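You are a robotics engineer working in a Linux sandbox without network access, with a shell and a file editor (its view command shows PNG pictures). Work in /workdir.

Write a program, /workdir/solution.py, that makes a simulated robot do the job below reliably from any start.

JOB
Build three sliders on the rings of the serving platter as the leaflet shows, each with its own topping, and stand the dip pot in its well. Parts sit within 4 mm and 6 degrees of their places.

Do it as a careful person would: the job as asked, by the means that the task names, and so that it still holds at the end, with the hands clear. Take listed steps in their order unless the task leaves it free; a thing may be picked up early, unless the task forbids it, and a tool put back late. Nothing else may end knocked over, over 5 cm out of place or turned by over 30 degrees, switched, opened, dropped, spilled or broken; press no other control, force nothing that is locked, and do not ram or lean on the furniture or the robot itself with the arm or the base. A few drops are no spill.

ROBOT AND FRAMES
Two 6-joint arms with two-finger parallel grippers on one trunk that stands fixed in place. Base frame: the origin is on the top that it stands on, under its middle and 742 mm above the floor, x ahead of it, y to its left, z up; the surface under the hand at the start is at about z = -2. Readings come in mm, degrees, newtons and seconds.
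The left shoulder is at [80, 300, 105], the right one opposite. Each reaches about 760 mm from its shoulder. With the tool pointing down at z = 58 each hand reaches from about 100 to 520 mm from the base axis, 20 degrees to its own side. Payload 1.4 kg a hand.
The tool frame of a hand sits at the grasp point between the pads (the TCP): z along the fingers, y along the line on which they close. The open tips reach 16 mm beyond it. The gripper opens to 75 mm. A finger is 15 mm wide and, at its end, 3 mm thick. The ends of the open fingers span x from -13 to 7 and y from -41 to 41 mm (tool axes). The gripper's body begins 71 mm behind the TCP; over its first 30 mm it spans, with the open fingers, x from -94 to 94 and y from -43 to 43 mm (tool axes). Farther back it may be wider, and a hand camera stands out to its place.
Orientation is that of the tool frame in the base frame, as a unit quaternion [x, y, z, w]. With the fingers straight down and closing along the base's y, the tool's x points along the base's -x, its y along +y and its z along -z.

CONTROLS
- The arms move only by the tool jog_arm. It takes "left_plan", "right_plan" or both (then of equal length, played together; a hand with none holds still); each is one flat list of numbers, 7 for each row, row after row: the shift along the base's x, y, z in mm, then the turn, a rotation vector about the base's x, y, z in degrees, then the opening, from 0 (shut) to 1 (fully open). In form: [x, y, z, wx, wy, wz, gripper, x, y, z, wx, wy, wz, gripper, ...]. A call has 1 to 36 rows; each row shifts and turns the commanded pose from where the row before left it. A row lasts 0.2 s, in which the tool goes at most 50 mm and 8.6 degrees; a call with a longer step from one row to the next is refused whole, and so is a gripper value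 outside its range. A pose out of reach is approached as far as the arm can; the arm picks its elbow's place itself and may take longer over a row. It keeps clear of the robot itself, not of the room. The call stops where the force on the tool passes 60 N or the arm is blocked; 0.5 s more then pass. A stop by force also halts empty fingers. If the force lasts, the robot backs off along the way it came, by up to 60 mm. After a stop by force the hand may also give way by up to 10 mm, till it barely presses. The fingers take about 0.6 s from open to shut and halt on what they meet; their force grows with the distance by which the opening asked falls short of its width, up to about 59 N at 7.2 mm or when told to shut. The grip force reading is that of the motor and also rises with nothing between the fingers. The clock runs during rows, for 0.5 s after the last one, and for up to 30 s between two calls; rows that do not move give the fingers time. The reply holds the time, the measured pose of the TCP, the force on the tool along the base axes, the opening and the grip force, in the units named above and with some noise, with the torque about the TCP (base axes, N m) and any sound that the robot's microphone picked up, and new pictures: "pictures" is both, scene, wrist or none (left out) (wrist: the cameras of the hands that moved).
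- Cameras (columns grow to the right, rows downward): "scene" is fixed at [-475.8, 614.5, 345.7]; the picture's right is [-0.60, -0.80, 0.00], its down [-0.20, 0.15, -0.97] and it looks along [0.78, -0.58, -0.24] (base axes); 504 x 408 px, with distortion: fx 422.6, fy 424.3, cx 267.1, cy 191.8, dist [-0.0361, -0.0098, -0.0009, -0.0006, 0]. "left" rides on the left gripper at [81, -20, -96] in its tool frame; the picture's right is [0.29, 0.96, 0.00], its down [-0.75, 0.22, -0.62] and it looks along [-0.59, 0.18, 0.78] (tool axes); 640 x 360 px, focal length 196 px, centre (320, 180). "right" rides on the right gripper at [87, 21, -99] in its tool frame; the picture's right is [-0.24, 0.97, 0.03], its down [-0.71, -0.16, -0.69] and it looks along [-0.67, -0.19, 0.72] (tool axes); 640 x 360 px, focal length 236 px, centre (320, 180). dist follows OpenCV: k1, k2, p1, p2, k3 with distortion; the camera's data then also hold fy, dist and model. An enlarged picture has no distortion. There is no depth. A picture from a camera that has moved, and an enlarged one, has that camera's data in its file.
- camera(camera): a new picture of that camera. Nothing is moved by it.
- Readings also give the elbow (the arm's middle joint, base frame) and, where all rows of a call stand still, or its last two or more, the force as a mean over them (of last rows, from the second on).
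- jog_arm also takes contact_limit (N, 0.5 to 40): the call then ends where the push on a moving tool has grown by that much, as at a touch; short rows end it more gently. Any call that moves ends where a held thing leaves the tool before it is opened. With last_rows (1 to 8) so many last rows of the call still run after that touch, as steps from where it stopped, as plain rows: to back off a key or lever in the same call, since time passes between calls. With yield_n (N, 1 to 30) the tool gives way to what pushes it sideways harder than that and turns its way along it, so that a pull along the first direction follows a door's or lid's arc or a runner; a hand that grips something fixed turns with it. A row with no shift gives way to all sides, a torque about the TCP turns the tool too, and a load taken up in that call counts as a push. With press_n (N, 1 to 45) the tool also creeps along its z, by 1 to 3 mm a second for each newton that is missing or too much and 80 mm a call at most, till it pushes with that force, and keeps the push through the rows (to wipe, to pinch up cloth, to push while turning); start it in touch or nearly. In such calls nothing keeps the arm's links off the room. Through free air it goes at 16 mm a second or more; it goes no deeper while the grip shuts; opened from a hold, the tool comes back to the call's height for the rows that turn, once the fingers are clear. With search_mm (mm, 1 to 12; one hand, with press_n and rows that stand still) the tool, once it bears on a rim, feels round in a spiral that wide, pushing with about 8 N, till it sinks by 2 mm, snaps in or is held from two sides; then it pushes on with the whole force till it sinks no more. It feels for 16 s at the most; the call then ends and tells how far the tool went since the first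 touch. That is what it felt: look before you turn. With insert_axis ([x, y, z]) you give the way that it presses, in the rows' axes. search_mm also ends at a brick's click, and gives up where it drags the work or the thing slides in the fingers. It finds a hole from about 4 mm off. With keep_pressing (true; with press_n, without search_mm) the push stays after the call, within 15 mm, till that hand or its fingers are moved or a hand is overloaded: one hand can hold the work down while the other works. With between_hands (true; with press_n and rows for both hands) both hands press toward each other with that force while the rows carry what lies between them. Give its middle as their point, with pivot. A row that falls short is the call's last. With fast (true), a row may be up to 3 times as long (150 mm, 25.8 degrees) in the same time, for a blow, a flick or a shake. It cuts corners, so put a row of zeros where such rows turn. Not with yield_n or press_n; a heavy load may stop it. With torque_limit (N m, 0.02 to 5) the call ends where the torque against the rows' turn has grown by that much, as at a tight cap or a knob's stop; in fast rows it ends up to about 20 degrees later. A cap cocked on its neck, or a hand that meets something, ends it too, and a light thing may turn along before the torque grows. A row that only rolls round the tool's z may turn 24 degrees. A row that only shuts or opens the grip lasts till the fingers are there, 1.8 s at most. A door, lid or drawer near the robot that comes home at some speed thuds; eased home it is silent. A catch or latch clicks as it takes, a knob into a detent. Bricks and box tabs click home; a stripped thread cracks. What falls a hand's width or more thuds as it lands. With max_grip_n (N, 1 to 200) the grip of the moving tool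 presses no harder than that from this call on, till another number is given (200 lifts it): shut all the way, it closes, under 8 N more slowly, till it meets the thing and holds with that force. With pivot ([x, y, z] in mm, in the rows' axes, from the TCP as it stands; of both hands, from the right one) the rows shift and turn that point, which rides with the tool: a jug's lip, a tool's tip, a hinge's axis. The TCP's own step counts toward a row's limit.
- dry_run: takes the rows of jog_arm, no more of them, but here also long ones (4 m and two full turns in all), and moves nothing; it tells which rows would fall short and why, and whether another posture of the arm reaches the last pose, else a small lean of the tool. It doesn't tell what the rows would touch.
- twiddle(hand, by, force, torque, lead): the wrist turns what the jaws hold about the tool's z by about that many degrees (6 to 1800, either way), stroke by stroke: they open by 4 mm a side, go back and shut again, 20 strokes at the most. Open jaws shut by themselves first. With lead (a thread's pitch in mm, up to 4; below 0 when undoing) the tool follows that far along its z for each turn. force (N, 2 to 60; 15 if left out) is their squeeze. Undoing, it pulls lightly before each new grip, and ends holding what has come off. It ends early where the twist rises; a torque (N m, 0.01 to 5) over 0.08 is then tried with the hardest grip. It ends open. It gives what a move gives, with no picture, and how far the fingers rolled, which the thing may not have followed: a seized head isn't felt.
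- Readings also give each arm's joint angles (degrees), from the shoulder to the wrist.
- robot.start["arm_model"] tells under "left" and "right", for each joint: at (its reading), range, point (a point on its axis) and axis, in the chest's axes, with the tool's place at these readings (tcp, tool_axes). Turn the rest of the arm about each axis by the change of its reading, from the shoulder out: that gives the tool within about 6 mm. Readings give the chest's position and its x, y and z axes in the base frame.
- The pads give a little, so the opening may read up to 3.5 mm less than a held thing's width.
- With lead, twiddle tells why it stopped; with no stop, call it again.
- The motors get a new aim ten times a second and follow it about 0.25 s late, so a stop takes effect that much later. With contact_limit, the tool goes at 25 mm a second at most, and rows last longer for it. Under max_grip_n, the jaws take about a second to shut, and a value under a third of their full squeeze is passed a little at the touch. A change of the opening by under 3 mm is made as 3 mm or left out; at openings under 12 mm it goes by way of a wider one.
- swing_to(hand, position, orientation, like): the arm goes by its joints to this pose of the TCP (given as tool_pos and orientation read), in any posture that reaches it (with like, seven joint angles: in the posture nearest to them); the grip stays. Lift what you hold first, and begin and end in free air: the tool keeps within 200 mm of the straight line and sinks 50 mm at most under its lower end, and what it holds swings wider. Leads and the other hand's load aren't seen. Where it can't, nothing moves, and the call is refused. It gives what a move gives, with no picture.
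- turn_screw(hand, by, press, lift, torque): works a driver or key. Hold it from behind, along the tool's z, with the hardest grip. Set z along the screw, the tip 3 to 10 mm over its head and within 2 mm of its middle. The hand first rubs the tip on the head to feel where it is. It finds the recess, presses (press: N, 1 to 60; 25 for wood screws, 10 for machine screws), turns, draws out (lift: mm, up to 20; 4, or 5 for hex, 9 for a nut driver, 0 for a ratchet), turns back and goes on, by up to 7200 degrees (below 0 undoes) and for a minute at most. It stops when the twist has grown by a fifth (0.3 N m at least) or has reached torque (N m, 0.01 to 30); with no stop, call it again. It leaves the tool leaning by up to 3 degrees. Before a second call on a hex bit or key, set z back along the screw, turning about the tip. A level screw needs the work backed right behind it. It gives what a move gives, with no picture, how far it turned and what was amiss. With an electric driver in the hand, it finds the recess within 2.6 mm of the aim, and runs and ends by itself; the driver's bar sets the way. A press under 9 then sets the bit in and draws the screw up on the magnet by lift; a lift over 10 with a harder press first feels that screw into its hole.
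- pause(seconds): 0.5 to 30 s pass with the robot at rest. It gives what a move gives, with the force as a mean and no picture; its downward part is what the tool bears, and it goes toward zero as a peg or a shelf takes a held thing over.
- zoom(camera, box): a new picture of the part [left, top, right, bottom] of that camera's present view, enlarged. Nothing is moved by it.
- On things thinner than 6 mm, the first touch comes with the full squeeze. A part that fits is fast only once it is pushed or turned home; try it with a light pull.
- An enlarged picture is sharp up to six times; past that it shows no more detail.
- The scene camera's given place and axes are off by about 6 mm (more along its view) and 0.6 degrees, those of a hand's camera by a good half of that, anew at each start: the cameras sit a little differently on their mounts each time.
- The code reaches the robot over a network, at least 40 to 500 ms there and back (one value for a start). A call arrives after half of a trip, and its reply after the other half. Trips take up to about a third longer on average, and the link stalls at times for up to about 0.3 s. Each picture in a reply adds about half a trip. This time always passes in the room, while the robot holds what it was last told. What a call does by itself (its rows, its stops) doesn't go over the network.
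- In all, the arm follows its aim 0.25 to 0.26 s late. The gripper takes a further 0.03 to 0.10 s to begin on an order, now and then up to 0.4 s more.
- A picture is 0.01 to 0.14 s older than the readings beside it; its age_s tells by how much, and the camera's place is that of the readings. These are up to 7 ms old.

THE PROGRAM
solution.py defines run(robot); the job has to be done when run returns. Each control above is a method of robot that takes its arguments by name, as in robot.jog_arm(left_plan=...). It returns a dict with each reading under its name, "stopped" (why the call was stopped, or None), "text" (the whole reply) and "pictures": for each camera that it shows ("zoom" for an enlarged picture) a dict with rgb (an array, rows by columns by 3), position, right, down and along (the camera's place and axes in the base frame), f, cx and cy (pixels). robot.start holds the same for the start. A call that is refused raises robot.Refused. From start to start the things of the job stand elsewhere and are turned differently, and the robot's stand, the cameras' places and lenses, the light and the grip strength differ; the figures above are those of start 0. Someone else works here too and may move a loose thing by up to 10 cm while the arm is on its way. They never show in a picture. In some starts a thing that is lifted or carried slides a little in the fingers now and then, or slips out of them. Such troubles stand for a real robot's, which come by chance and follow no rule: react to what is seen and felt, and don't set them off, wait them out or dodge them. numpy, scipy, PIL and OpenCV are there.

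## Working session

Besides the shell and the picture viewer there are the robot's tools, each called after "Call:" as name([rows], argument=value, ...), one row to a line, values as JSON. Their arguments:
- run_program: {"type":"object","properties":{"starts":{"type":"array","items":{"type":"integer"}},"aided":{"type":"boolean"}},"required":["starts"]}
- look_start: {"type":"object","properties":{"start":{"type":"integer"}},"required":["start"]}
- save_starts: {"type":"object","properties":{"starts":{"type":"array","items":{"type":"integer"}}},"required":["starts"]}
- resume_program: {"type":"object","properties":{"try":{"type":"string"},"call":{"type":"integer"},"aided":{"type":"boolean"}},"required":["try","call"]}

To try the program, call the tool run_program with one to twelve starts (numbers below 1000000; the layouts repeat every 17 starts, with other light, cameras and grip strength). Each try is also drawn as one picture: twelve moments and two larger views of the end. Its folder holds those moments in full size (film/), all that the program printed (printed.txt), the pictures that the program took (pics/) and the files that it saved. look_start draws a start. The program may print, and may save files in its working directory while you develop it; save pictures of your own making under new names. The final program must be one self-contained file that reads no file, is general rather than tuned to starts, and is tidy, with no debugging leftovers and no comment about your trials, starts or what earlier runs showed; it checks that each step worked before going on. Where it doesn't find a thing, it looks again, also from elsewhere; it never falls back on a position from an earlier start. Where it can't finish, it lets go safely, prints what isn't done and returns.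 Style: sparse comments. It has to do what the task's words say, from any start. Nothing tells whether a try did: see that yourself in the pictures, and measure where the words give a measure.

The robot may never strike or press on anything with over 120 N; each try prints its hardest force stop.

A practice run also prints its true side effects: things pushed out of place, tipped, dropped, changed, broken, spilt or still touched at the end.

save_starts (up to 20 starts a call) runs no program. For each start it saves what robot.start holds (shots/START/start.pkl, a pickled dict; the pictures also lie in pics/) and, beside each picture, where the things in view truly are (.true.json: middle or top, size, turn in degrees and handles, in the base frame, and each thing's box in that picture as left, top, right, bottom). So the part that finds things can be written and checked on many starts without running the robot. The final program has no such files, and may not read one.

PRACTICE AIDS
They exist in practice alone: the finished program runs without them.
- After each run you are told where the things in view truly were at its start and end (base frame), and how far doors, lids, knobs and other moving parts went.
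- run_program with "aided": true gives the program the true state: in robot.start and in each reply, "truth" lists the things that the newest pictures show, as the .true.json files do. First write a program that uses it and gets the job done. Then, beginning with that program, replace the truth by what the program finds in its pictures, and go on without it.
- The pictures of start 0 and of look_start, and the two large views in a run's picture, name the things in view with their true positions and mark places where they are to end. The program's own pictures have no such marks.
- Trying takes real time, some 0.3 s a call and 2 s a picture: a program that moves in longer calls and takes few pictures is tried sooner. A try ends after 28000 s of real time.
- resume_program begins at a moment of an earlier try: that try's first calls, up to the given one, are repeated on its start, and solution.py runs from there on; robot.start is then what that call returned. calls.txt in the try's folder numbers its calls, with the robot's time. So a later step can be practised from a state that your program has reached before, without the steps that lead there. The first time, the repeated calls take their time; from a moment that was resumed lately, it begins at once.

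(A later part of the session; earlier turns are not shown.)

```bash
cd /workdir && cat dev/src/e_plan.py dev/src/f_job.py
```

```text
TILTS = (0, 10, 20, 28)
TIP_HEIGHT = {'dip pot': 17., 'bottom bun': 3.5, 'patty': 3.}


def hand_points(arm, width):
    """Points on the fingers, the gripper's body, the wrist and the camera, in the tool frame."""
    points = []
    for side in (-1, 1):
        sections = finger(width, side)
        rings = np.concatenate([np.linspace(a, b, 7) for a, b in zip(sections[:4], sections[1:])])
        points.append(np.linspace(rings[:, [0, 3]], rings[:, [1, 2]], 5).reshape(-1, 3))
    points.append(list(product((-125, -90), (-40, 0, 40), (-150,))))
    points.append(arm.eye + np.array(list(product((-15, 0, 15), (-15, 0, 15), (-35, -18, 0)))) @ arm.eye_axes.T)
    return np.vstack(points)


def headroom(arm):
    """The room to keep under the hand: more under a tall part, which may slide down in the fingers."""
    return max(13, 0.7 * HEIGHT[arm.held.part.kind] + 4) if arm.held else 13


class Planner:
    """Chooses how to hold a part, and how high to travel, so that the hand touches nothing else."""

    def __init__(self, scene):
        self.scene = scene

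    def opening(self, kind):
        return min(75., 2 * RADIUS[kind] * self.scene.size + 12)

    def obstacles(self, X, ignore=None):
        """For each thing, how far the points are outside its footprint, and the height of its top."""
        scene = self.scene
        for part in scene.parts:
            if part is not ignore:
                yield apart(X, part.p) - RADIUS[part.kind] * scene.size, scene.top(part)
        if scene.platter:
            yield scene.outside(X), scene.platter.p[2]
        for middle, R, half in scene.trays:
            yield abs((abs((X - middle) @ R) - half)[..., :2].max(-1)) - 3, scene.common[0] + TRAY_RIM

    def clearance(self, X, foot, ignore):
        gaps = [np.maximum(outside, X[:, 2] - top).min() for outside, top in self.obstacles(X, ignore)
                if top > foot[2] + 2]
        # The leaflet leans back from somewhere behind the work.
        leaflet = max(440, foot[0] + 50) + 0.52 * (X[:, 2] - self.scene.common[0]) - X[:, 0]
        return min(gaps + [leaflet.min()])

    def grip_pose(self, kind, foot, axes, yaw, tilt):
        R = attitude(yaw, tilt)
        offset = -R @ [-2 + 0.07 * tilt, 0, 14]
        offset[2] = TIP_HEIGHT.get(kind, 2.5) - (finger(0, 1)[0] @ R[2]).min()
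        return foot + axes @ offset, axes @ R

    def approach(self, arm, part, foot, axes, tilt, height, avoid=()):
        """The best way for this arm to hold the part at this place: its cost and its yaw."""
        bearing, points, options = arm.bearing(foot), hand_points(arm, self.opening(part.kind)), []
        posts = [np.zeros(3)] + [other.base + other.errors[14:17] for other in self.scene.arms]
        girth = np.where(points[:, 0] > 40, 54, 76)
        for turn in range(-100, 101, 10) if apart(foot, arm.base) < 620 else ():
            p, R = self.grip_pose(part.kind, foot, axes, bearing + turn, tilt)
            X = p + points @ R.T
            gap, room = self.clearance(X, foot, part), min((apart(X, post) - girth).min() for post in posts)
            if gap > -3 and room > 0:
                cost = (turn / 45) ** 2 + max(0, 8 - gap) ** 2 / 3 + max(0, 25 - room) ** 2 / 100
                cost += sum(20 * (abs(bearing + turn - yaw) < 35) for other, yaw in avoid if other is arm)
                options.append((cost, bearing + turn, p, R))
        for cost, yaw, p, R in sorted(options, key=lambda o: o[0]):
            ends = p, p + max(height - foot[2], 0) * UP
            if all(arm.joints(e, R)[1] > -15 for e in ends) and all(arm.reading_for(e, R)[2] > 2.5 for e in ends):
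                return cost, yaw
        return np.inf, None

    def direct(self, part, source, axes, target, avoid=()):
        """The best single carry."""
        height = max([self.scene.top(p) for p in self.scene.parts] + [source[2], target[2]]) + 14
        best = SimpleNamespace(cost=np.inf)
        for tilt, arm in product(TILTS, self.scene.arms):
            cost = (tilt / 14) ** 2
            if cost < best.cost:
                place_cost = self.approach(arm, part, target, np.eye(3), tilt, height)[0]
                if cost + place_cost < best.cost:
                    pick_cost, yaw = self.approach(arm, part, source, axes, tilt, height, avoid)
                    if cost + place_cost + pick_cost < best.cost:
                        best = SimpleNamespace(cost=cost + place_cost + pick_cost, part=part, arm=arm, tilt=tilt,
                                               yaw=yaw, stop=None)
        return best

    def route(self, part, target, avoid):
        """The next carry: to the target, or to a free place on the platter from which the other arm goes on."""
        scene, axes = self.scene, lean(part.R[:, 2])
        best = self.direct(part, part.p, axes, target, avoid)
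        for x in (-112, 116, -65, -25):
            stop = np.array([x, 45., 0])
            spot = scene.spot(stop)
            if best.cost > 6 and all(apart(p.p, spot) > 64 * scene.size for p in scene.parts):
                first = self.direct(part, part.p, axes, spot, avoid)
                first.cost += 6 + self.direct(part, spot, np.eye(3), target).cost
                if first.cost < best.cost:
                    best, first.stop = first, stop
        return best

    def travel_height(self, arm, p, R):
        """The least height of the tool at which it can swing over to this pose."""
        points = hand_points(arm, max(arm.width, arm.opening))[::3]
        if arm.held:
            points = np.vstack([points, arm.held.p + self.scene.size * CLOUD[arm.held.part.kind][::5] @ arm.held.R.T])
        X = np.vstack([at * [1, 1, 0] + points @ axes.T for at, axes in sweep(arm, *arm.pose(), p, R, 40)])
        floor = np.full(len(X), self.scene.common[0] + TRAY_RIM)
        for outside, top in self.obstacles(X):
            floor = np.where(outside < 12, np.maximum(floor, top), floor)
        return (floor - X[:, 2]).max() + headroom(arm)


def sweep(arm, p0, R0, p1, R1, n):
    """Poses of an eased move that goes round the arm's base."""
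    def polar(p, R):
        bearing = arm.bearing(p) * DEG
        turn = np.angle((R[1, 1] - 1j * R[0, 1]) / np.exp(1j * bearing))
        return np.array([bearing, apart(p, arm.base), p[2], bearing + turn])

    a, b = polar(p0, R0), polar(p1, R1)
    tip, poses = rotvec(rot((a[3] - b[3]) * UP) @ R1 @ R0.T), []
    for t in (1 - np.cos(np.linspace(0, np.pi, n + 1))) / 2:
        bearing, reach, z, yaw = a + t * (b - a)
        # Close to the base the camera needs room to pass.
        turning = min(t, 1 - t) * abs(b[3] - b[0] - a[3] + a[0]) / (20 * DEG)
        reach += max(0, 175 - reach) * min(1, turning)
        poses.append((arm.base + rot(bearing * UP) @ [reach, 0, z], rot((yaw - a[3]) * UP) @ rot(t * tip) @ R0))
    return poses


SURVEY = [(25, 290, 140), (15, 160, 145), (-45, 160, 145), (-25, 290, 140)]
SEARCH = [(0, 220, 140), (-50, 280, 140), (-70, 220, 140), (-40, 340, 135), (-15, 340, 135), (40, 220, 140),
          (-20, 160, 145), (20, 340, 135), (-65, 350, 135), (-90, 200, 140)]
PARKED = (35, 180, 145)
SQUEEZE = {'dip pot': 9., 'bottom bun': 1.5, 'tomato': 1.5, 'top bun': 1.5}


class Job:
    def __init__(self, robot):
        self.robot = robot
        self.arms = [Arm(name, robot.start) for name in ('left', 'right')]
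        self.scene = Scene(self.arms)
        self.planner = Planner(self.scene)
        self.active, self.served = self.arms[0], {}

    # Moving

    def jog(self, steps, rest=1, **options):
        plans = {arm.name + '_plan': [float(v) for row in rows + [[0] * 6] * rest for v in (*row, arm.opening / 75)]
                 for arm, rows in steps.items()}
        reply = self.robot.jog_arm(**plans, **options)
        for arm in self.arms:
            arm.read(reply)
            arm.last_view = None
        if reply['stopped'] or any('reach' in k or 'sound' in k for k in reply): print('   !!', reply['stopped'], [(k, v) for k, v in reply.items() if 'reach' in k or 'sound' in k])  #D
        return reply

    def move(self, goals, stride=42., **options):
        """Moves hands to true poses, by at most stride mm a row."""
        ends = {arm: arm.reading_within_reach(*pose) for arm, pose in goals.items()}
        for n in range(1, 35):
            steps = {}
            for arm, end in ends.items():
                poses = sweep(arm, arm.p, arm.R, *end, n)
                steps[arm] = [np.r_[q - p, rotvec(S @ R.T) / DEG] for (p, R), (q, S) in zip(poses, poses[1:])]
            if all(norm(row[:3]) <= stride and norm(row[3:]) <= 8.4 for rows in steps.values() for row in rows):
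                return self.jog(steps, **options)
        self.move({arm: sweep(arm, *arm.pose(), *pose, 2)[1] for arm, pose in goals.items()}, stride)
        return self.move(goals, stride, **options)

    def settle(self, arm, point, target, across, above):
        """Steps a point of the hand down to just above a target. Single rows are the arm's most exact moves."""
        for _ in range(14):
            p, R = arm.pose()
            miss = target - p - R @ point
            gap, off = -miss[2], norm(miss[:2])
            print('      settle', -miss)  #D
            if arm.held and not self.holding(arm):
                break
            if gap < above and off < (across if gap > 0 else 1.6 * across):
                return True
            height = max(gap / 2 - 1, 0.6 * above) + 0.7 * min(off, 2)
            shift = np.r_[miss[:2], min(height - gap, 0)] if gap > 0 else 2.5 * UP
            self.jog({arm: [arm.nudge(shift / max(1, norm(shift) / 8))]}, rest=0)
        return False

    def travel(self, arm, p, R):
        """Up, over and down to a pose. False if the held part is lost on the way."""
        start_p, start_R = arm.pose()
        height = self.planner.travel_height(arm, p, R)
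        legs = [(np.r_[p[:2], max(height, p[2])], R)]
        if start_p[2] < height - 3:
            legs.insert(0, (np.r_[start_p[:2], height + 2], start_R))
        if p[2] < height - 3:
            legs.append((p, R))
        for pose in legs:
            for _ in range(3):
                self.move({arm: pose}, 28. if arm.held else 42.)
                print('      travel', pose[0], arm.pose()[0] - pose[0], arm.width)  #D
                if arm.held and not self.holding(arm):
                    return False
                if norm(arm.pose()[0] - pose[0]) < 8:
                    break
        return True

    def park(self, arm):
        p, R = arm.station(*PARKED)
        if norm(arm.pose()[0] - p) > 30:
            self.travel(arm, p, R)

    def make_room(self, arm):
        self.park(self.arms[arm is self.arms[0]])
        self.active = arm

    # Looking

    def close_up(self, arm, point):
        """An enlarged picture round a point of the tool frame."""
        view = View(self.robot.start['pictures'][arm.name])
        view.p, view.R = arm.eye, arm.eye_axes
        half = np.array([16, 9]) * round(view.f / 26)
        middle = np.clip(view.project(point), half, view.cover.shape[::-1] - half).astype(int)
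        return self.robot.zoom(camera=arm.name, box=np.r_[middle - half, middle + half].tolist())['pictures']['zoom']

    def look(self, arm):
        """Takes a picture and brings the map up to date with it."""
        scene = self.scene
        view = scene.add(arm, self.robot.camera(camera=arm.name)['pictures'][arm.name])
        view.absent = scene.update(view, scene.landmarks())
        print('   look', len(scene.views), [t.kind[:3] for t in view.seen], 'absent', [t.kind for t in view.absent], view.slack[:3], round(scene.size, 4))  #D
        for part in view.absent:
            if part in scene.parts and (found := scene.discover(view, [part.kind])):
                print('   moved', part.kind, part.p, found.p)  #D
                scene.parts[scene.parts.index(part)] = found
        for old in scene.views[:-1]:
            old.image = old.cover = None
        return view

    def inspect(self, arm, part):
        """Measures a part in a close view. False if it has moved; one that is not there goes off the map."""
        scene, before, (p, R) = self.scene, part.p, arm.pose()
        if part not in scene.parts:
            return False
        view = scene.add(arm, self.close_up(arm, (part.p + HEIGHT[part.kind] / 2 * UP - p) @ R))
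        if part.rest is None and part.kind != 'dip pot':
            scene.find_rest(view, part)
        scene.update(view, [part])
        print('   inspect', len(scene.views), part.kind, part in view.seen, part.p - before, view.slack[:3])  #D
        if part not in view.seen:
            scene.parts.remove(part)
        elif part.kind == 'dip pot' and scene.sighted(view, view.seen[part])[1][2, 2] < np.cos(4.5 * DEG):
            part.rest = None
            scene.adjust()
        return part in view.seen and apart(part.p, before) < 10

    def calibrate_cameras(self):
        views = {arm: [] for arm in self.arms}
        for station in reversed(SURVEY):
            self.move({arm: arm.station(*station) for arm in self.arms}, rest=2)
            for arm in self.arms:
                view = View(self.close_up(arm, TIPS))
                view.p, view.R = arm.stated_eye, arm.eye_axes
                views[arm].append(view)
        for arm in self.arms:
            shift, score = fingertips(views[arm], arm.width)
            print('   tips', arm.name, shift, round(score, 2))  #D
            if score < 0.25:
                raise Unfinished(f'the {arm.name} camera does not show the fingertips')
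            arm.eye = arm.stated_eye + shift

    def survey(self):
        scene = self.scene
        self.calibrate_cameras()
        for arm in self.arms:
            scene.add(arm, self.robot.start['pictures'][arm.name])
            arm.opening = 0.
        for station in SURVEY:
            reply = self.move({arm: arm.station(*station) for arm in self.arms}, rest=2, pictures='wrist')
            for arm in self.arms:
                scene.add(arm, reply['pictures'][arm.name])
        stations = list(SEARCH)
        while True:
            self.move({arm: arm.station(*PARKED) for arm in self.arms})
            missing = scene.take_stock()
            print('stock', missing, scene.common[:3], scene.size)  #D
            if not missing:
                return scene.find_trays()
            if not stations:
                raise Unfinished('not found: ' + ', '.join(missing))
            for arm in self.arms:
                for station in stations[:3]:
                    reply = self.move({arm: arm.station(*station)}, rest=2, pictures='wrist')
                    scene.add(arm, reply['pictures'][arm.name])
                self.move({arm: arm.station(*PARKED)})
            del stations[:3]

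    def viewpoints(self, arms):
        """Takes pictures from above where the first hand is, then from ever farther away."""
        p, R = arms[0].pose()
        stops = [(arm, arm.station(*station)) for arm in arms for station in SURVEY + SEARCH]
        stops.sort(key=lambda stop: apart(stop[1][0], p) + 100 * (stop[0] is not arms[0]))
        for arm, pose in [(arms[0], (np.r_[p[:2], 135], R))] + stops:
            self.make_room(arm)
            self.travel(arm, *pose)
            yield self.look(arm)

    def search_parts(self):
        scene = self.scene
        for view in self.viewpoints(self.arms if self.active is self.arms[0] else self.arms[::-1]):
            while scene.missing() and (found := scene.discover(view, scene.missing())):
                print('   found', found.kind, found.p, found.R[:, 2])  #D
                scene.parts.append(found)
                # What it may have knocked against is inspected again.
                self.served = {part: step for part, step in self.served.items()
                               if scene.covered(part) or apart(part.p, found.p) > 80}
            if not scene.missing():
                return
        raise Unfinished('not found again: ' + ', '.join(scene.missing()))

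    def search_platter(self, arm):
        scene = self.scene
        for view in self.viewpoints([arm]):
            if scene.platter not in view.seen and not self.served:
                rings = [found.p for found, _ in scene.detect(view, ['ring'], scene.level(ON_TRAY))]
                scene.platter = scene.find_platter(rings, [view]) or scene.platter
                scene.update(view, [scene.platter])
            print('   platter search', scene.platter.p, scene.platter in view.seen)  #D
            if scene.platter in view.seen:
                return
        raise Unfinished('the platter is not found again')

    # Handling

    def holding(self, arm):
        return -17 < arm.width - 2 * RADIUS[arm.held.part.kind] * self.scene.size < 5

    def release(self, arm):
        """Opens the fingers and lifts them clear of the part."""
        kind = arm.held.part.kind
        arm.opening, arm.held = self.planner.opening(kind), None
        for _ in range(4):
            if arm.width < arm.opening - 3:
                self.jog({arm: []}, rest=3)
        self.rise(arm, HEIGHT[kind] + 16)

    def rise(self, arm, by):
        p, R = arm.pose()
        for _ in range(3):
            if arm.pose()[0][2] < p[2] + by - 6:
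                self.move({arm: (p + by * UP, R)}, 12.)

    def see_held(self, arm):
        """How far the held part seems to be from where it was in the hand, and its axes. None if it is not seen."""
        held = arm.held
        view = self.scene.add(arm, self.close_up(arm, held.p + HEIGHT[held.part.kind] / 2 * held.R[:, 2]))
        self.scene.update(view, [])  #D
        p, R = view.hand_p + view.hand_R @ (held.p + held.bias), view.hand_R @ held.R
        fits = [fit(view, held.part.kind, p, R, held.size, *freedom) for freedom in ((3., 0.2), (12., 10.))]
        fits = [found for found in fits if confirmed(view, found)]
        if not fits:
            print('   held part not seen', arm.width)  #D
            return None
        found = fits[0] if fits[0].match > fits[-1].match - 0.1 else fits[-1]
        print('   held', held.p, 'raw', (found.p - p) @ view.hand_R, rotvec(view.hand_R.T @ found.R @ inv(held.R)) / DEG, [round(float(f.match), 2) for f in fits], arm.width)  #D
        return (found.p - p) @ view.hand_R, view.hand_R.T @ found.R

    def follow_slide(self, arm):
        """Notes where the part has slid to in the fingers. False if it has left them."""
        held = arm.held
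        if self.holding(arm) and (seen := self.see_held(arm)):
            ray = (held.p - arm.eye) / norm(held.p - arm.eye)
            if np.hypot(norm(np.cross(seen[0], ray)), seen[0] @ ray / 4) > 1.3:
                held.p, held.R = held.p + seen[0], seen[1]
                print('   slid')  #D
        return self.holding(arm)

    def grip_pose(self, plan, above):
        part = plan.part
        axes = lean(part.R[:, 2]) if part.R[2, 2] < np.cos(5 * DEG) else np.eye(3)
        p, R = self.planner.grip_pose(part.kind, part.p, axes, plan.yaw, plan.tilt)
        return p + above * axes[:, 2], R

    def hover(self, plan):
        """Brings the open fingers over the part. False if it has moved away."""
        arm, part = plan.arm, plan.part
        over = HEIGHT[part.kind] * self.scene.size - TIP_HEIGHT.get(part.kind, 2.5)
        self.make_room(arm)
        arm.opening = self.planner.opening(part.kind)
        self.travel(arm, *self.grip_pose(plan, max(over + 16, 36)))
        self.look(arm)
        return self.inspect(arm, part)

    def pick(self, plan):
        """Takes up the part that the hand hovers over. False if it is not held afterwards."""
        scene, arm, part = self.scene, plan.arm, plan.part
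        over = HEIGHT[part.kind] * scene.size - TIP_HEIGHT.get(part.kind, 2.5)
        self.move({arm: self.grip_pose(plan, over + 6)}, 15.)
        if not self.inspect(arm, part):
            return False
        p, R = self.grip_pose(plan, over + 1)
        self.settle(arm, TIPS, p + R @ TIPS, 2.2, 9.)
        self.move({arm: self.grip_pose(plan, 4.)}, 15.)
        if not self.inspect(arm, part):
            return False
        p, R = self.grip_pose(plan, -1.2)
        if not self.settle(arm, TIPS, p + R @ TIPS, 1.6, 2.2):
            return False
        arm.opening, across = 0., 2 * RADIUS[part.kind] * scene.size
        for _ in range(2):
            self.jog({arm: []}, rest=4, max_grip_n=SQUEEZE.get(part.kind, 3.))
        print('   width', part.kind, round(arm.width - across, 1))  #D
        scene.parts.remove(part)
        (p, R), squash = arm.pose(), np.diag([1, min(1, (arm.width + 1) / across), 1])
        arm.held = SimpleNamespace(part=part, size=scene.size, p=(part.p - p) @ R * [1, 0, 1], R=squash @ R.T @ part.R,
                                   bias=np.zeros(3), taken_at=(p, R))
        if self.holding(arm):
            if seen := self.see_held(arm):
                arm.held.bias = seen[0]
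            self.rise(arm, 20)
        if not self.follow_slide(arm):
            self.release(arm)
        return arm.held is not None

    def put_back(self, arm):
        held, (p, R) = arm.held, arm.held.taken_at
        if self.travel(arm, held.part.p - R @ held.p + 20 * UP, R):
            self.settle(arm, held.p, held.part.p, 2., 2.8)
        self.release(arm)

    def put(self, plan, point):
        """Sets the held part down at a point of the platter's frame. Gives the part if it is seen there."""
        scene, arm, held = self.scene, plan.arm, plan.arm.held
        spot, brim = scene.spot(point), max(-point[2], 0) * scene.size
        yaw = self.planner.approach(arm, plan.part, spot, np.eye(3), plan.tilt, spot[2] + 14)[1]
        if yaw is None:
            return self.put_back(arm)

        def goal(above):
            R = attitude(yaw, plan.tilt)
            R = lean(np.cross(*(R @ held.R).T[:2])).T @ R
            return scene.spot(point) + (brim + above) * UP - R @ held.p, R

        if not self.travel(arm, *goal(headroom(arm) + 5)):
            return self.release(arm)
        platter = scene.platter
        if platter in self.look(arm).absent:
            self.search_platter(arm)
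            if scene.platter is not platter:
                return self.put(plan, point)
            self.travel(arm, *goal(headroom(arm) + 5))
        if self.follow_slide(arm):
            self.move({arm: goal(8)}, 15.)
            self.look(arm)
        if self.follow_slide(arm):
            if brim:
                self.settle(arm, held.p, scene.spot(point) + brim * UP, 0.6, 3.)
            self.settle(arm, held.p, scene.spot(point), 1., 2.8)
        self.release(arm)
        part = Thing(plan.part.kind, scene.spot(point), np.eye(3), on_platter(point[2]))
        scene.parts.append(part)
        self.look(arm)
        return part if self.inspect(arm, part) else None

    # The job

    def sits(self, part, point, tolerance):
        spot = self.scene.spot(point)
        return apart(part.p, spot) < tolerance and abs(part.p[2] - spot[2]) < 4 and part.R[2, 2] > np.cos(3.5 * DEG)

    def choose(self, kind, point, avoid):
        """Plans the next carry. Strays go first, and before them one that is in the way."""
        scene, spot = self.scene, self.scene.spot(point)
        loose = [part for part in scene.parts if part.kind == kind and part not in self.served]
        loose = [part for part in loose if apart(part.p, spot) < 62] or loose
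        plan = min((self.planner.route(part, spot, avoid) for part in loose),
                   key=lambda plan: plan.cost - 50 * (plan.part.rest is not ON_TRAY))
        if plan.cost == np.inf:
            raise Unfinished(f'there is no way to carry the {kind} to its place')
        print('PLAN', kind, point, plan.arm.name, plan.part.p, 'tilt', plan.tilt, 'turn', round(plan.yaw - plan.arm.bearing(plan.part.p)), 'cost', round(plan.cost, 1), plan.stop)  #D
        return plan

    def serve(self, step):
        """Brings a part to its place on the platter, again and again until it is seen there."""
        scene, (kind, point) = self.scene, STEPS[step]
        avoid, tolerance = [], 3.5 if kind == 'dip pot' else 2.3
        for _ in range(10):
            if scene.missing():
                self.search_parts()
            plan = self.choose(kind, point, avoid)
            if not self.hover(plan):
                continue
            part = plan.part
            if not self.sits(part, point, tolerance - 0.5):
                if not self.pick(plan):
                    avoid += [(plan.arm, plan.yaw)] * (part in scene.parts)
                    continue
                part = self.put(plan, point if plan.stop is None else plan.stop)
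            print('   placed', kind, part and ((part.p - scene.spot(point)) @ scene.platter.R, scene.sighted(scene.views[-1], scene.views[-1].seen[part])[1][:2, 2] / DEG))  #D
            if part and self.sits(part, point, tolerance):
                self.served[part] = step
                return
            tolerance = min(tolerance + 0.25, 3.5)
        raise Unfinished(f'the {kind} does not come to lie in its place')

    def undone(self):
        return [step for step in range(len(STEPS)) if step not in self.served.values()]

    def build(self):
        scene = self.scene

        def urgency(step):
            """Layer by layer, and in a layer the farthest ring first, so that little is carried over fresh stacks."""
            layer = (step + 2) // 3
            sources = [part.p for part in scene.parts if part.kind in KIT[3 * layer - 2:3 * layer + 1] and part not in self.served]
            return layer, -sum(apart(scene.spot(STEPS[step][1]), p) for p in sources)

        self.survey()
        for _ in range(3 * len(STEPS)):
            if not self.undone():
                return
            self.serve(min(self.undone(), key=urgency))
        raise Unfinished('the parts do not stay in their places')

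    def withdraw(self):
        for arm in self.arms:
            if arm.held:
                self.put_back(arm)
            self.park(arm)


def run(robot):
    job = Job(robot)
    try:
        job.build()
        print('The platter is complete.')
    except (Unfinished, robot.Refused) as reason:
        print(f'Stopped: {reason}. Not in place:', ', '.join(KIT[step] for step in job.undone()))
    try:
        job.withdraw()
    except (Unfinished, robot.Refused) as reason:
        print(f'The hands are not clear: {reason}.')
```

```bash
cd /workdir && cat dev/logger.py dev/pl2.py dev/ev.py dev/lg.sh; export OMP_NUM_THREADS=1 OPENBLAS_NUM_THREADS=1; python3 dev/pl2.py -v runs/024_start* runs/023_start5
```

```text
# ---- development logger ----
import pickle as _pk, traceback as _tb
_LOG = []
np.set_printoptions(precision=1, suppress=True, linewidth=200)
_run = run
class _Spy:
    def __init__(s, r):
        s._r = r; s.start = r.start; s.Refused = r.Refused; s._keep('start', {}, r.start)
    def _keep(s, n, kw, r):
        d = dict(r); d['pictures'] = {c: {a: b for a, b in p.items() if a != 'rgb'} for c, p in r.get('pictures', {}).items()}
        _LOG.append((n, kw, d))
    def __getattr__(s, n):
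        f = getattr(s._r, n)
        def g(**kw):
            try: r = f(**kw)
            except s.Refused as e:
                _LOG.append((n, kw, {'refused': str(e), 'pictures': {}})); raise
            s._keep(n, kw, r); return r
        return g
_SNAP = []
_update = Scene.update
def _upd(self, view, things):
    pre = (view.p, view.R, [(t.kind, t.p, t.R) for t in self.parts])
    r = _update(self, view, things); h = view.arm.held
    _SNAP.append(dict(n=len(self.views), call=len(_LOG) - 1, arm=view.arm.name, p=view.p, R=view.R, hand_p=view.hand_p, hand_R=view.hand_R, width=view.width, common=self.common.copy(), pre=pre,
        parts=[(t.kind, t.p, t.R, t.rest, t in view.seen) for t in self.parts], platter=(self.platter.p, self.platter.R), held=h and (h.part.kind, h.p, h.R, h.size)))
    return r
Scene.update = _upd
def run(robot):
    import contextlib
    with open('out.txt', 'w') as f, contextlib.redirect_stdout(f):
        try: _run(_Spy(robot))
        except Exception: print(_tb.format_exc())
    _pk.dump(_SNAP, open('snap.pkl', 'wb'))
    _pk.dump(_LOG, open('log.pkl', 'wb'))
    print([l for l in open('out.txt').read().split('\n') if l[:1] not in (' ', '')][-1][:120])
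# per placement: true and measured error in the hand's frame (x toward camera)
import sys,pickle,numpy as np,collections
from pl import plat,NM
from numpy.linalg import norm
np.set_printoptions(precision=1,suppress=True,linewidth=200)
acc=collections.defaultdict(list);V='-v' in sys.argv
for d in [a for a in sys.argv[1:] if a!='-v']:
    L=pickle.load(open(d+'/log.pkl','rb'));SN=pickle.load(open(d+'/snap.pkl','rb'));G,s=plat(L[0][2]['truth']);out=[]
    for i,sn in enumerate(SN[:-2]):
        a=SN[i+2]
        if sn['held'] and not SN[i+1]['held'] and L[a['call']][0]=='zoom':
            kind=sn['held'][0];k=np.argmin(norm(G-sn['hand_p'][:2],axis=1));g=G[k];y=sn['hand_R'][:2,1];y=y/norm(y);A=np.array([[-y[1],y[0]],y])
            t=min([t for t in L[a['call']][2]['truth'] if t['name']==NM[kind]],key=lambda t:norm(t['centre'][:2]-g),default=None)
            if not t or norm(t['centre'][:2]-g)>25 or a['parts'][-1][0]!=kind:continue
            spot=a['platter'][0]+a['common'][2]*a['platter'][1]@[*[[-97,-32],[0,-32],[97,-32],[48.4,44]][k],0]
            e,m=A@(t['centre'][:2]-g),A@(a['parts'][-1][1]-spot)[:2];acc[kind].append(np.r_[e,m,m-e])
            out.append('%d %s %.1f,%.1f(%.1f,%.1f)%s'%(sn['n'],kind[:3],*e,*m,' t%d'%t['tilt'] if t['tilt'] else ''))
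    if V:print(d[5:],'; '.join(out))
for k,v in acc.items():print('%-10s %2d true/meas/diff mean'%(k,len(v)),np.mean(v,0),'sd',np.std(v,0),'max %.1f'%norm(np.array(v)[:,:2],axis=1).max())
import sys,pickle,numpy as np,re,glob
np.set_printoptions(precision=1,suppress=True,linewidth=200)
for d in sys.argv[1:]:
    o=open(d+'/out.txt').read();L=pickle.load(open(d+'/log.pkl','rb'))
    c=lambda w:o.count(w)
    print(d.split('/')[-1],'|',[l for l in o.split('\n') if l[:1] not in(' ','')][-1][:70],'| plans',c('PLAN'),'stock',c('stock'),'moved',c('moved'),'found',c('found '),'shift',c('shifted'),'!!',c('!!'),'notseen',c('not seen'),'t',[r['time'] for _,_,r in L if 'time' in r][-1])
    T=None
    for n,kw,r in L:
        if r['pictures'] and r.get('truth') and any(t['name'].startswith('serv') for t in r['truth']):T=r['truth']
    if not T:continue
    P=[t for t in T if t['name'].startswith('serv')][0];s=P['size'][0]/300;a=np.radians(P['yaw']);R=np.array([[np.cos(a),-np.sin(a)],[np.sin(a),np.cos(a)]])
    G=np.array([[-97,-32],[0,-32],[97,-32],[48.4,44]])*s;out=[[],[],[],[]]
    for t in sorted([t for t in T if 'centre' in t],key=lambda t:t['centre'][2]):
        if t['name'].split()[-1] in('bun','patty','slice','pot'):
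            e=np.linalg.norm((np.array(t['centre'][:2])-P['centre'][:2])@R-G,axis=1)
            if e.min()<30:out[e.argmin()].append(f"{t['name'][:3]} {e.min():.1f}"+(f"/{t['tilt']}°" if t['tilt'] else ''))
    print('     ',' | '.join(' '.join(x) for x in out))
#!/bin/sh
# notable events of runs
for d in "$@"; do echo "== $d"; grep 'PLAN\|placed\|shifted\|moved\|found\|!!\|slid\|not seen\|absent \[.\+\] \[\|platter search\|rest \|inspect.*False\|Stopped\|Error\|stock' $d/out.txt | sed 's/array//g; s/np.float64//g; s/  */ /g' | cut -c1-150 | awk '/^PLAN/{if(n>2||(n>0&&!ok))printf "%s",b; b="";n=0;ok=0; if($0~/None$/&&key==$2$3$4$5$6){printf "%s",last; n=5}; key=$2$3$4$5$6; if($0!~/None$/)n=5} /placed/{ok=1;last=$0"\n"} {b=b $0 "\n";n++} END{if(n>2||!ok)printf "%s",b}'; done
024_start2 20 dip 0.4,0.6(-1.3,0.3); 42 bot -0.1,-1.4(-1.9,-0.1); 54 bot 0.8,0.3(-0.0,0.5); 66 bot -7.5,-0.6(-8.4,-1.3); 78 bot 0.1,0.2(0.1,-0.1); 90 pat 1.7,-1.3(-0.4,-0.2); 102 pat 0.3,-0.9(1.4,0.4); 114 pat 2.6,1.7(2.8,1.0); 126 pat 1.0,0.7(1.8,0.2); 138 tom 0.1,0.2(1.6,-0.2); 150 oni -1.9,1.0(-2.7,0.8); 162 oni -0.0,-0.2(-0.2,-0.3); 174 pin 0.7,-0.2(-1.1,0.6); 186 top -1.3,-0.7(-2.6,-0.2); 198 top 0.7,-0.2(-0.6,0.6); 210 top -2.3,-0.3(-2.4,-0.6); 222 top -1.4,0.2(-3.5,-0.1); 234 top -0.0,-0.2(-1.8,-1.2); 246 top 1.0,0.5(0.5,0.1)
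024_start4 20 dip 0.7,-2.3(-2.0,-1.9); 32 bot 0.2,1.3(-0.5,2.0); 44 bot 0.1,-0.4(-1.2,-0.2); 56 bot 4.9,-0.7(4.4,-1.9); 68 bot -2.2,0.8(-3.5,0.6); 80 bot 0.9,0.3(-0.5,-0.5); 92 pat -0.2,-0.2(-0.2,0.2); 104 pat 1.6,-1.8(1.1,-1.4); 116 pat 2.7,-0.6(0.6,-1.3); 128 pin 0.9,0.3(0.1,-0.2); 140 oni -1.1,1.4(-0.9,0.9); 152 tom -0.3,-1.6(2.2,-1.4); 166 top -6.4,2.5(-3.9,0.4); 178 top 0.9,0.3(-0.5,-0.4); 190 top 0.1,2.9(1.1,2.5); 202 top -0.6,-1.2(-0.6,-1.2); 214 top 1.6,1.2(1.8,1.9); 226 top 0.2,-0.2(-0.1,1.0)
024_start6 20 dip -1.4,0.5(-1.0,0.5); 32 bot -0.1,2.4(-0.9,1.0); 44 bot 0.6,-0.8(0.7,-0.7); 56 bot -0.1,-0.8(-1.4,-0.7); 68 pat -0.6,-0.7(-1.8,-0.3); 80 pat -0.7,0.1(-0.4,-0.2); 92 pat -2.9,0.0(-2.0,-1.1); 103 tom 8.7,0.3(9.1,0.4); 115 tom -4.9,1.4(-4.2,0.5); 127 tom -1.8,1.0(-1.2,0.1); 139 oni -1.0,1.2(-0.6,1.0); 151 pin -0.6,-0.8(0.2,-0.1); 163 top 0.0,0.2(0.7,-0.4); 175 top 0.4,-1.6(0.4,-1.8); 187 top -0.7,0.6(-0.0,0.3)
024_start7 20 dip -2.2,-1.0(-1.9,-0.6); 32 bot -1.0,1.7(-0.6,0.8); 45 bot -1.2,0.6(0.3,-0.0); 57 bot -0.7,0.2(-0.4,0.2); 69 pat -1.0,-1.5(-0.9,-0.7); 81 pat -3.6,-1.2(-1.2,-1.5); 93 pat -1.6,-0.3(-1.8,-0.0); 105 tom 4.8,-1.0(6.2,-2.9); 117 tom -3.1,-0.7(-3.5,-1.4); 129 tom 4.0,0.7(2.7,-0.8); 141 tom -1.4,0.8(-1.5,0.1); 153 oni -0.2,0.7(-0.5,1.0); 165 pin -0.4,-1.3(0.3,0.2); 177 top -2.0,2.1(-0.5,1.3); 189 top 0.7,0.2(1.3,0.9); 201 top -1.4,-0.8(1.3,-1.0)
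024_start8 20 dip -1.8,1.6(-0.1,0.4); 32 bot -2.1,-0.4(-0.7,-1.3); 44 bot -0.0,0.1(-0.5,-0.7); 56 bot 3.8,1.2(4.0,1.1); 68 bot 0.5,-0.5(0.2,-0.1); 80 pat 1.9,-0.7(0.9,-0.6); 92 pat -0.8,0.7(-1.5,0.3); 104 pat -0.8,0.4(-0.2,-1.0); 116 pin -0.8,0.4(0.5,0.1); 128 oni -1.8,1.1(-1.1,1.3); 140 tom -0.9,-0.3(-1.8,0.2); 152 top -0.2,2.0(0.6,0.9); 164 top -0.0,0.1(0.8,-0.5); 176 top -0.3,2.0(-82.3,23.7); 188 top -0.7,-1.8(0.4,-0.1)
024_start9 20 dip -0.9,0.8(-2.6,0.3); 32 bot -0.8,1.3(-1.7,0.3); 44 bot -0.0,-0.6(-1.4,-0.6); 56 bot -0.4,0.2(-0.9,-1.0); 68 pat 1.3,-2.2(0.2,-1.4); 80 pat -1.7,-1.8(-2.1,-1.9); 92 pat 1.7,0.5(0.9,0.5); 104 pat -1.1,-0.5(-0.3,-1.5); 116 tom -2.5,-0.5(-1.5,-1.5); 128 oni -2.2,1.5(-1.3,1.1); 140 pin 1.4,0.9(0.9,0.0); 152 top 0.5,1.5(0.9,0.4); 164 top 0.3,-2.9(-0.4,-2.5); 178 top -2.3,0.4(1.3,1.1)
023_start5 20 dip -1.5,0.3(-0.2,0.9); 32 bot -2.4,2.0(-0.6,0.6); 44 bot -0.2,-0.3(-0.2,-0.6); 59 bot -1.5,-0.5(-1.3,-0.1); 71 pat -0.3,1.3(0.8,-0.4); 83 pat 0.6,0.3(0.6,-0.6); 95 pat 0.6,0.2(-0.0,0.2); 107 tom -0.3,1.4(0.5,0.7); 119 oni -1.9,-0.2(0.1,1.0); 141 pin -3.2,-1.5(-0.6,0.5); 153 top -0.8,0.2(-0.4,0.2); 165 top -0.6,0.4(0.6,1.1); 177 top -0.4,-1.0(1.7,0.2)
dip pot     7 true/meas/diff mean [-1.   0.1 -1.3 -0.  -0.3 -0.1] sd [1.  1.2 0.9 0.9 1.6 0.6] max 2.4
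bottom bun 25 true/meas/diff mean [-0.3  0.2 -0.7 -0.1 -0.3 -0.3] sd [2.1 1.  2.2 0.9 0.9 0.7] max 7.5
patty      23 true/meas/diff mean [ 0.  -0.3 -0.1 -0.5 -0.1 -0.2] sd [1.6 1.  1.3 0.8 1.  0.8] max 3.8
tomato     12 true/meas/diff mean [ 0.2  0.1  0.7 -0.5  0.5 -0.7] sd [3.7 0.9 3.8 1.  1.  0.6] max 8.8
onion       8 true/meas/diff mean [-1.3  0.8 -0.9  0.8  0.4  0. ] sd [0.8 0.6 0.8 0.5 0.8 0.5] max 2.7
pineapple   7 true/meas/diff mean [-0.3 -0.3  0.1  0.2  0.3  0.5] sd [1.4 0.9 0.6 0.3 1.3 1. ] max 3.5
top bun    28 true/meas/diff mean [-0.5  0.2 -3.1  0.9 -2.6  0.7] sd [ 1.5  1.3 15.3  4.5 15.3  4.1] max 6.9
```

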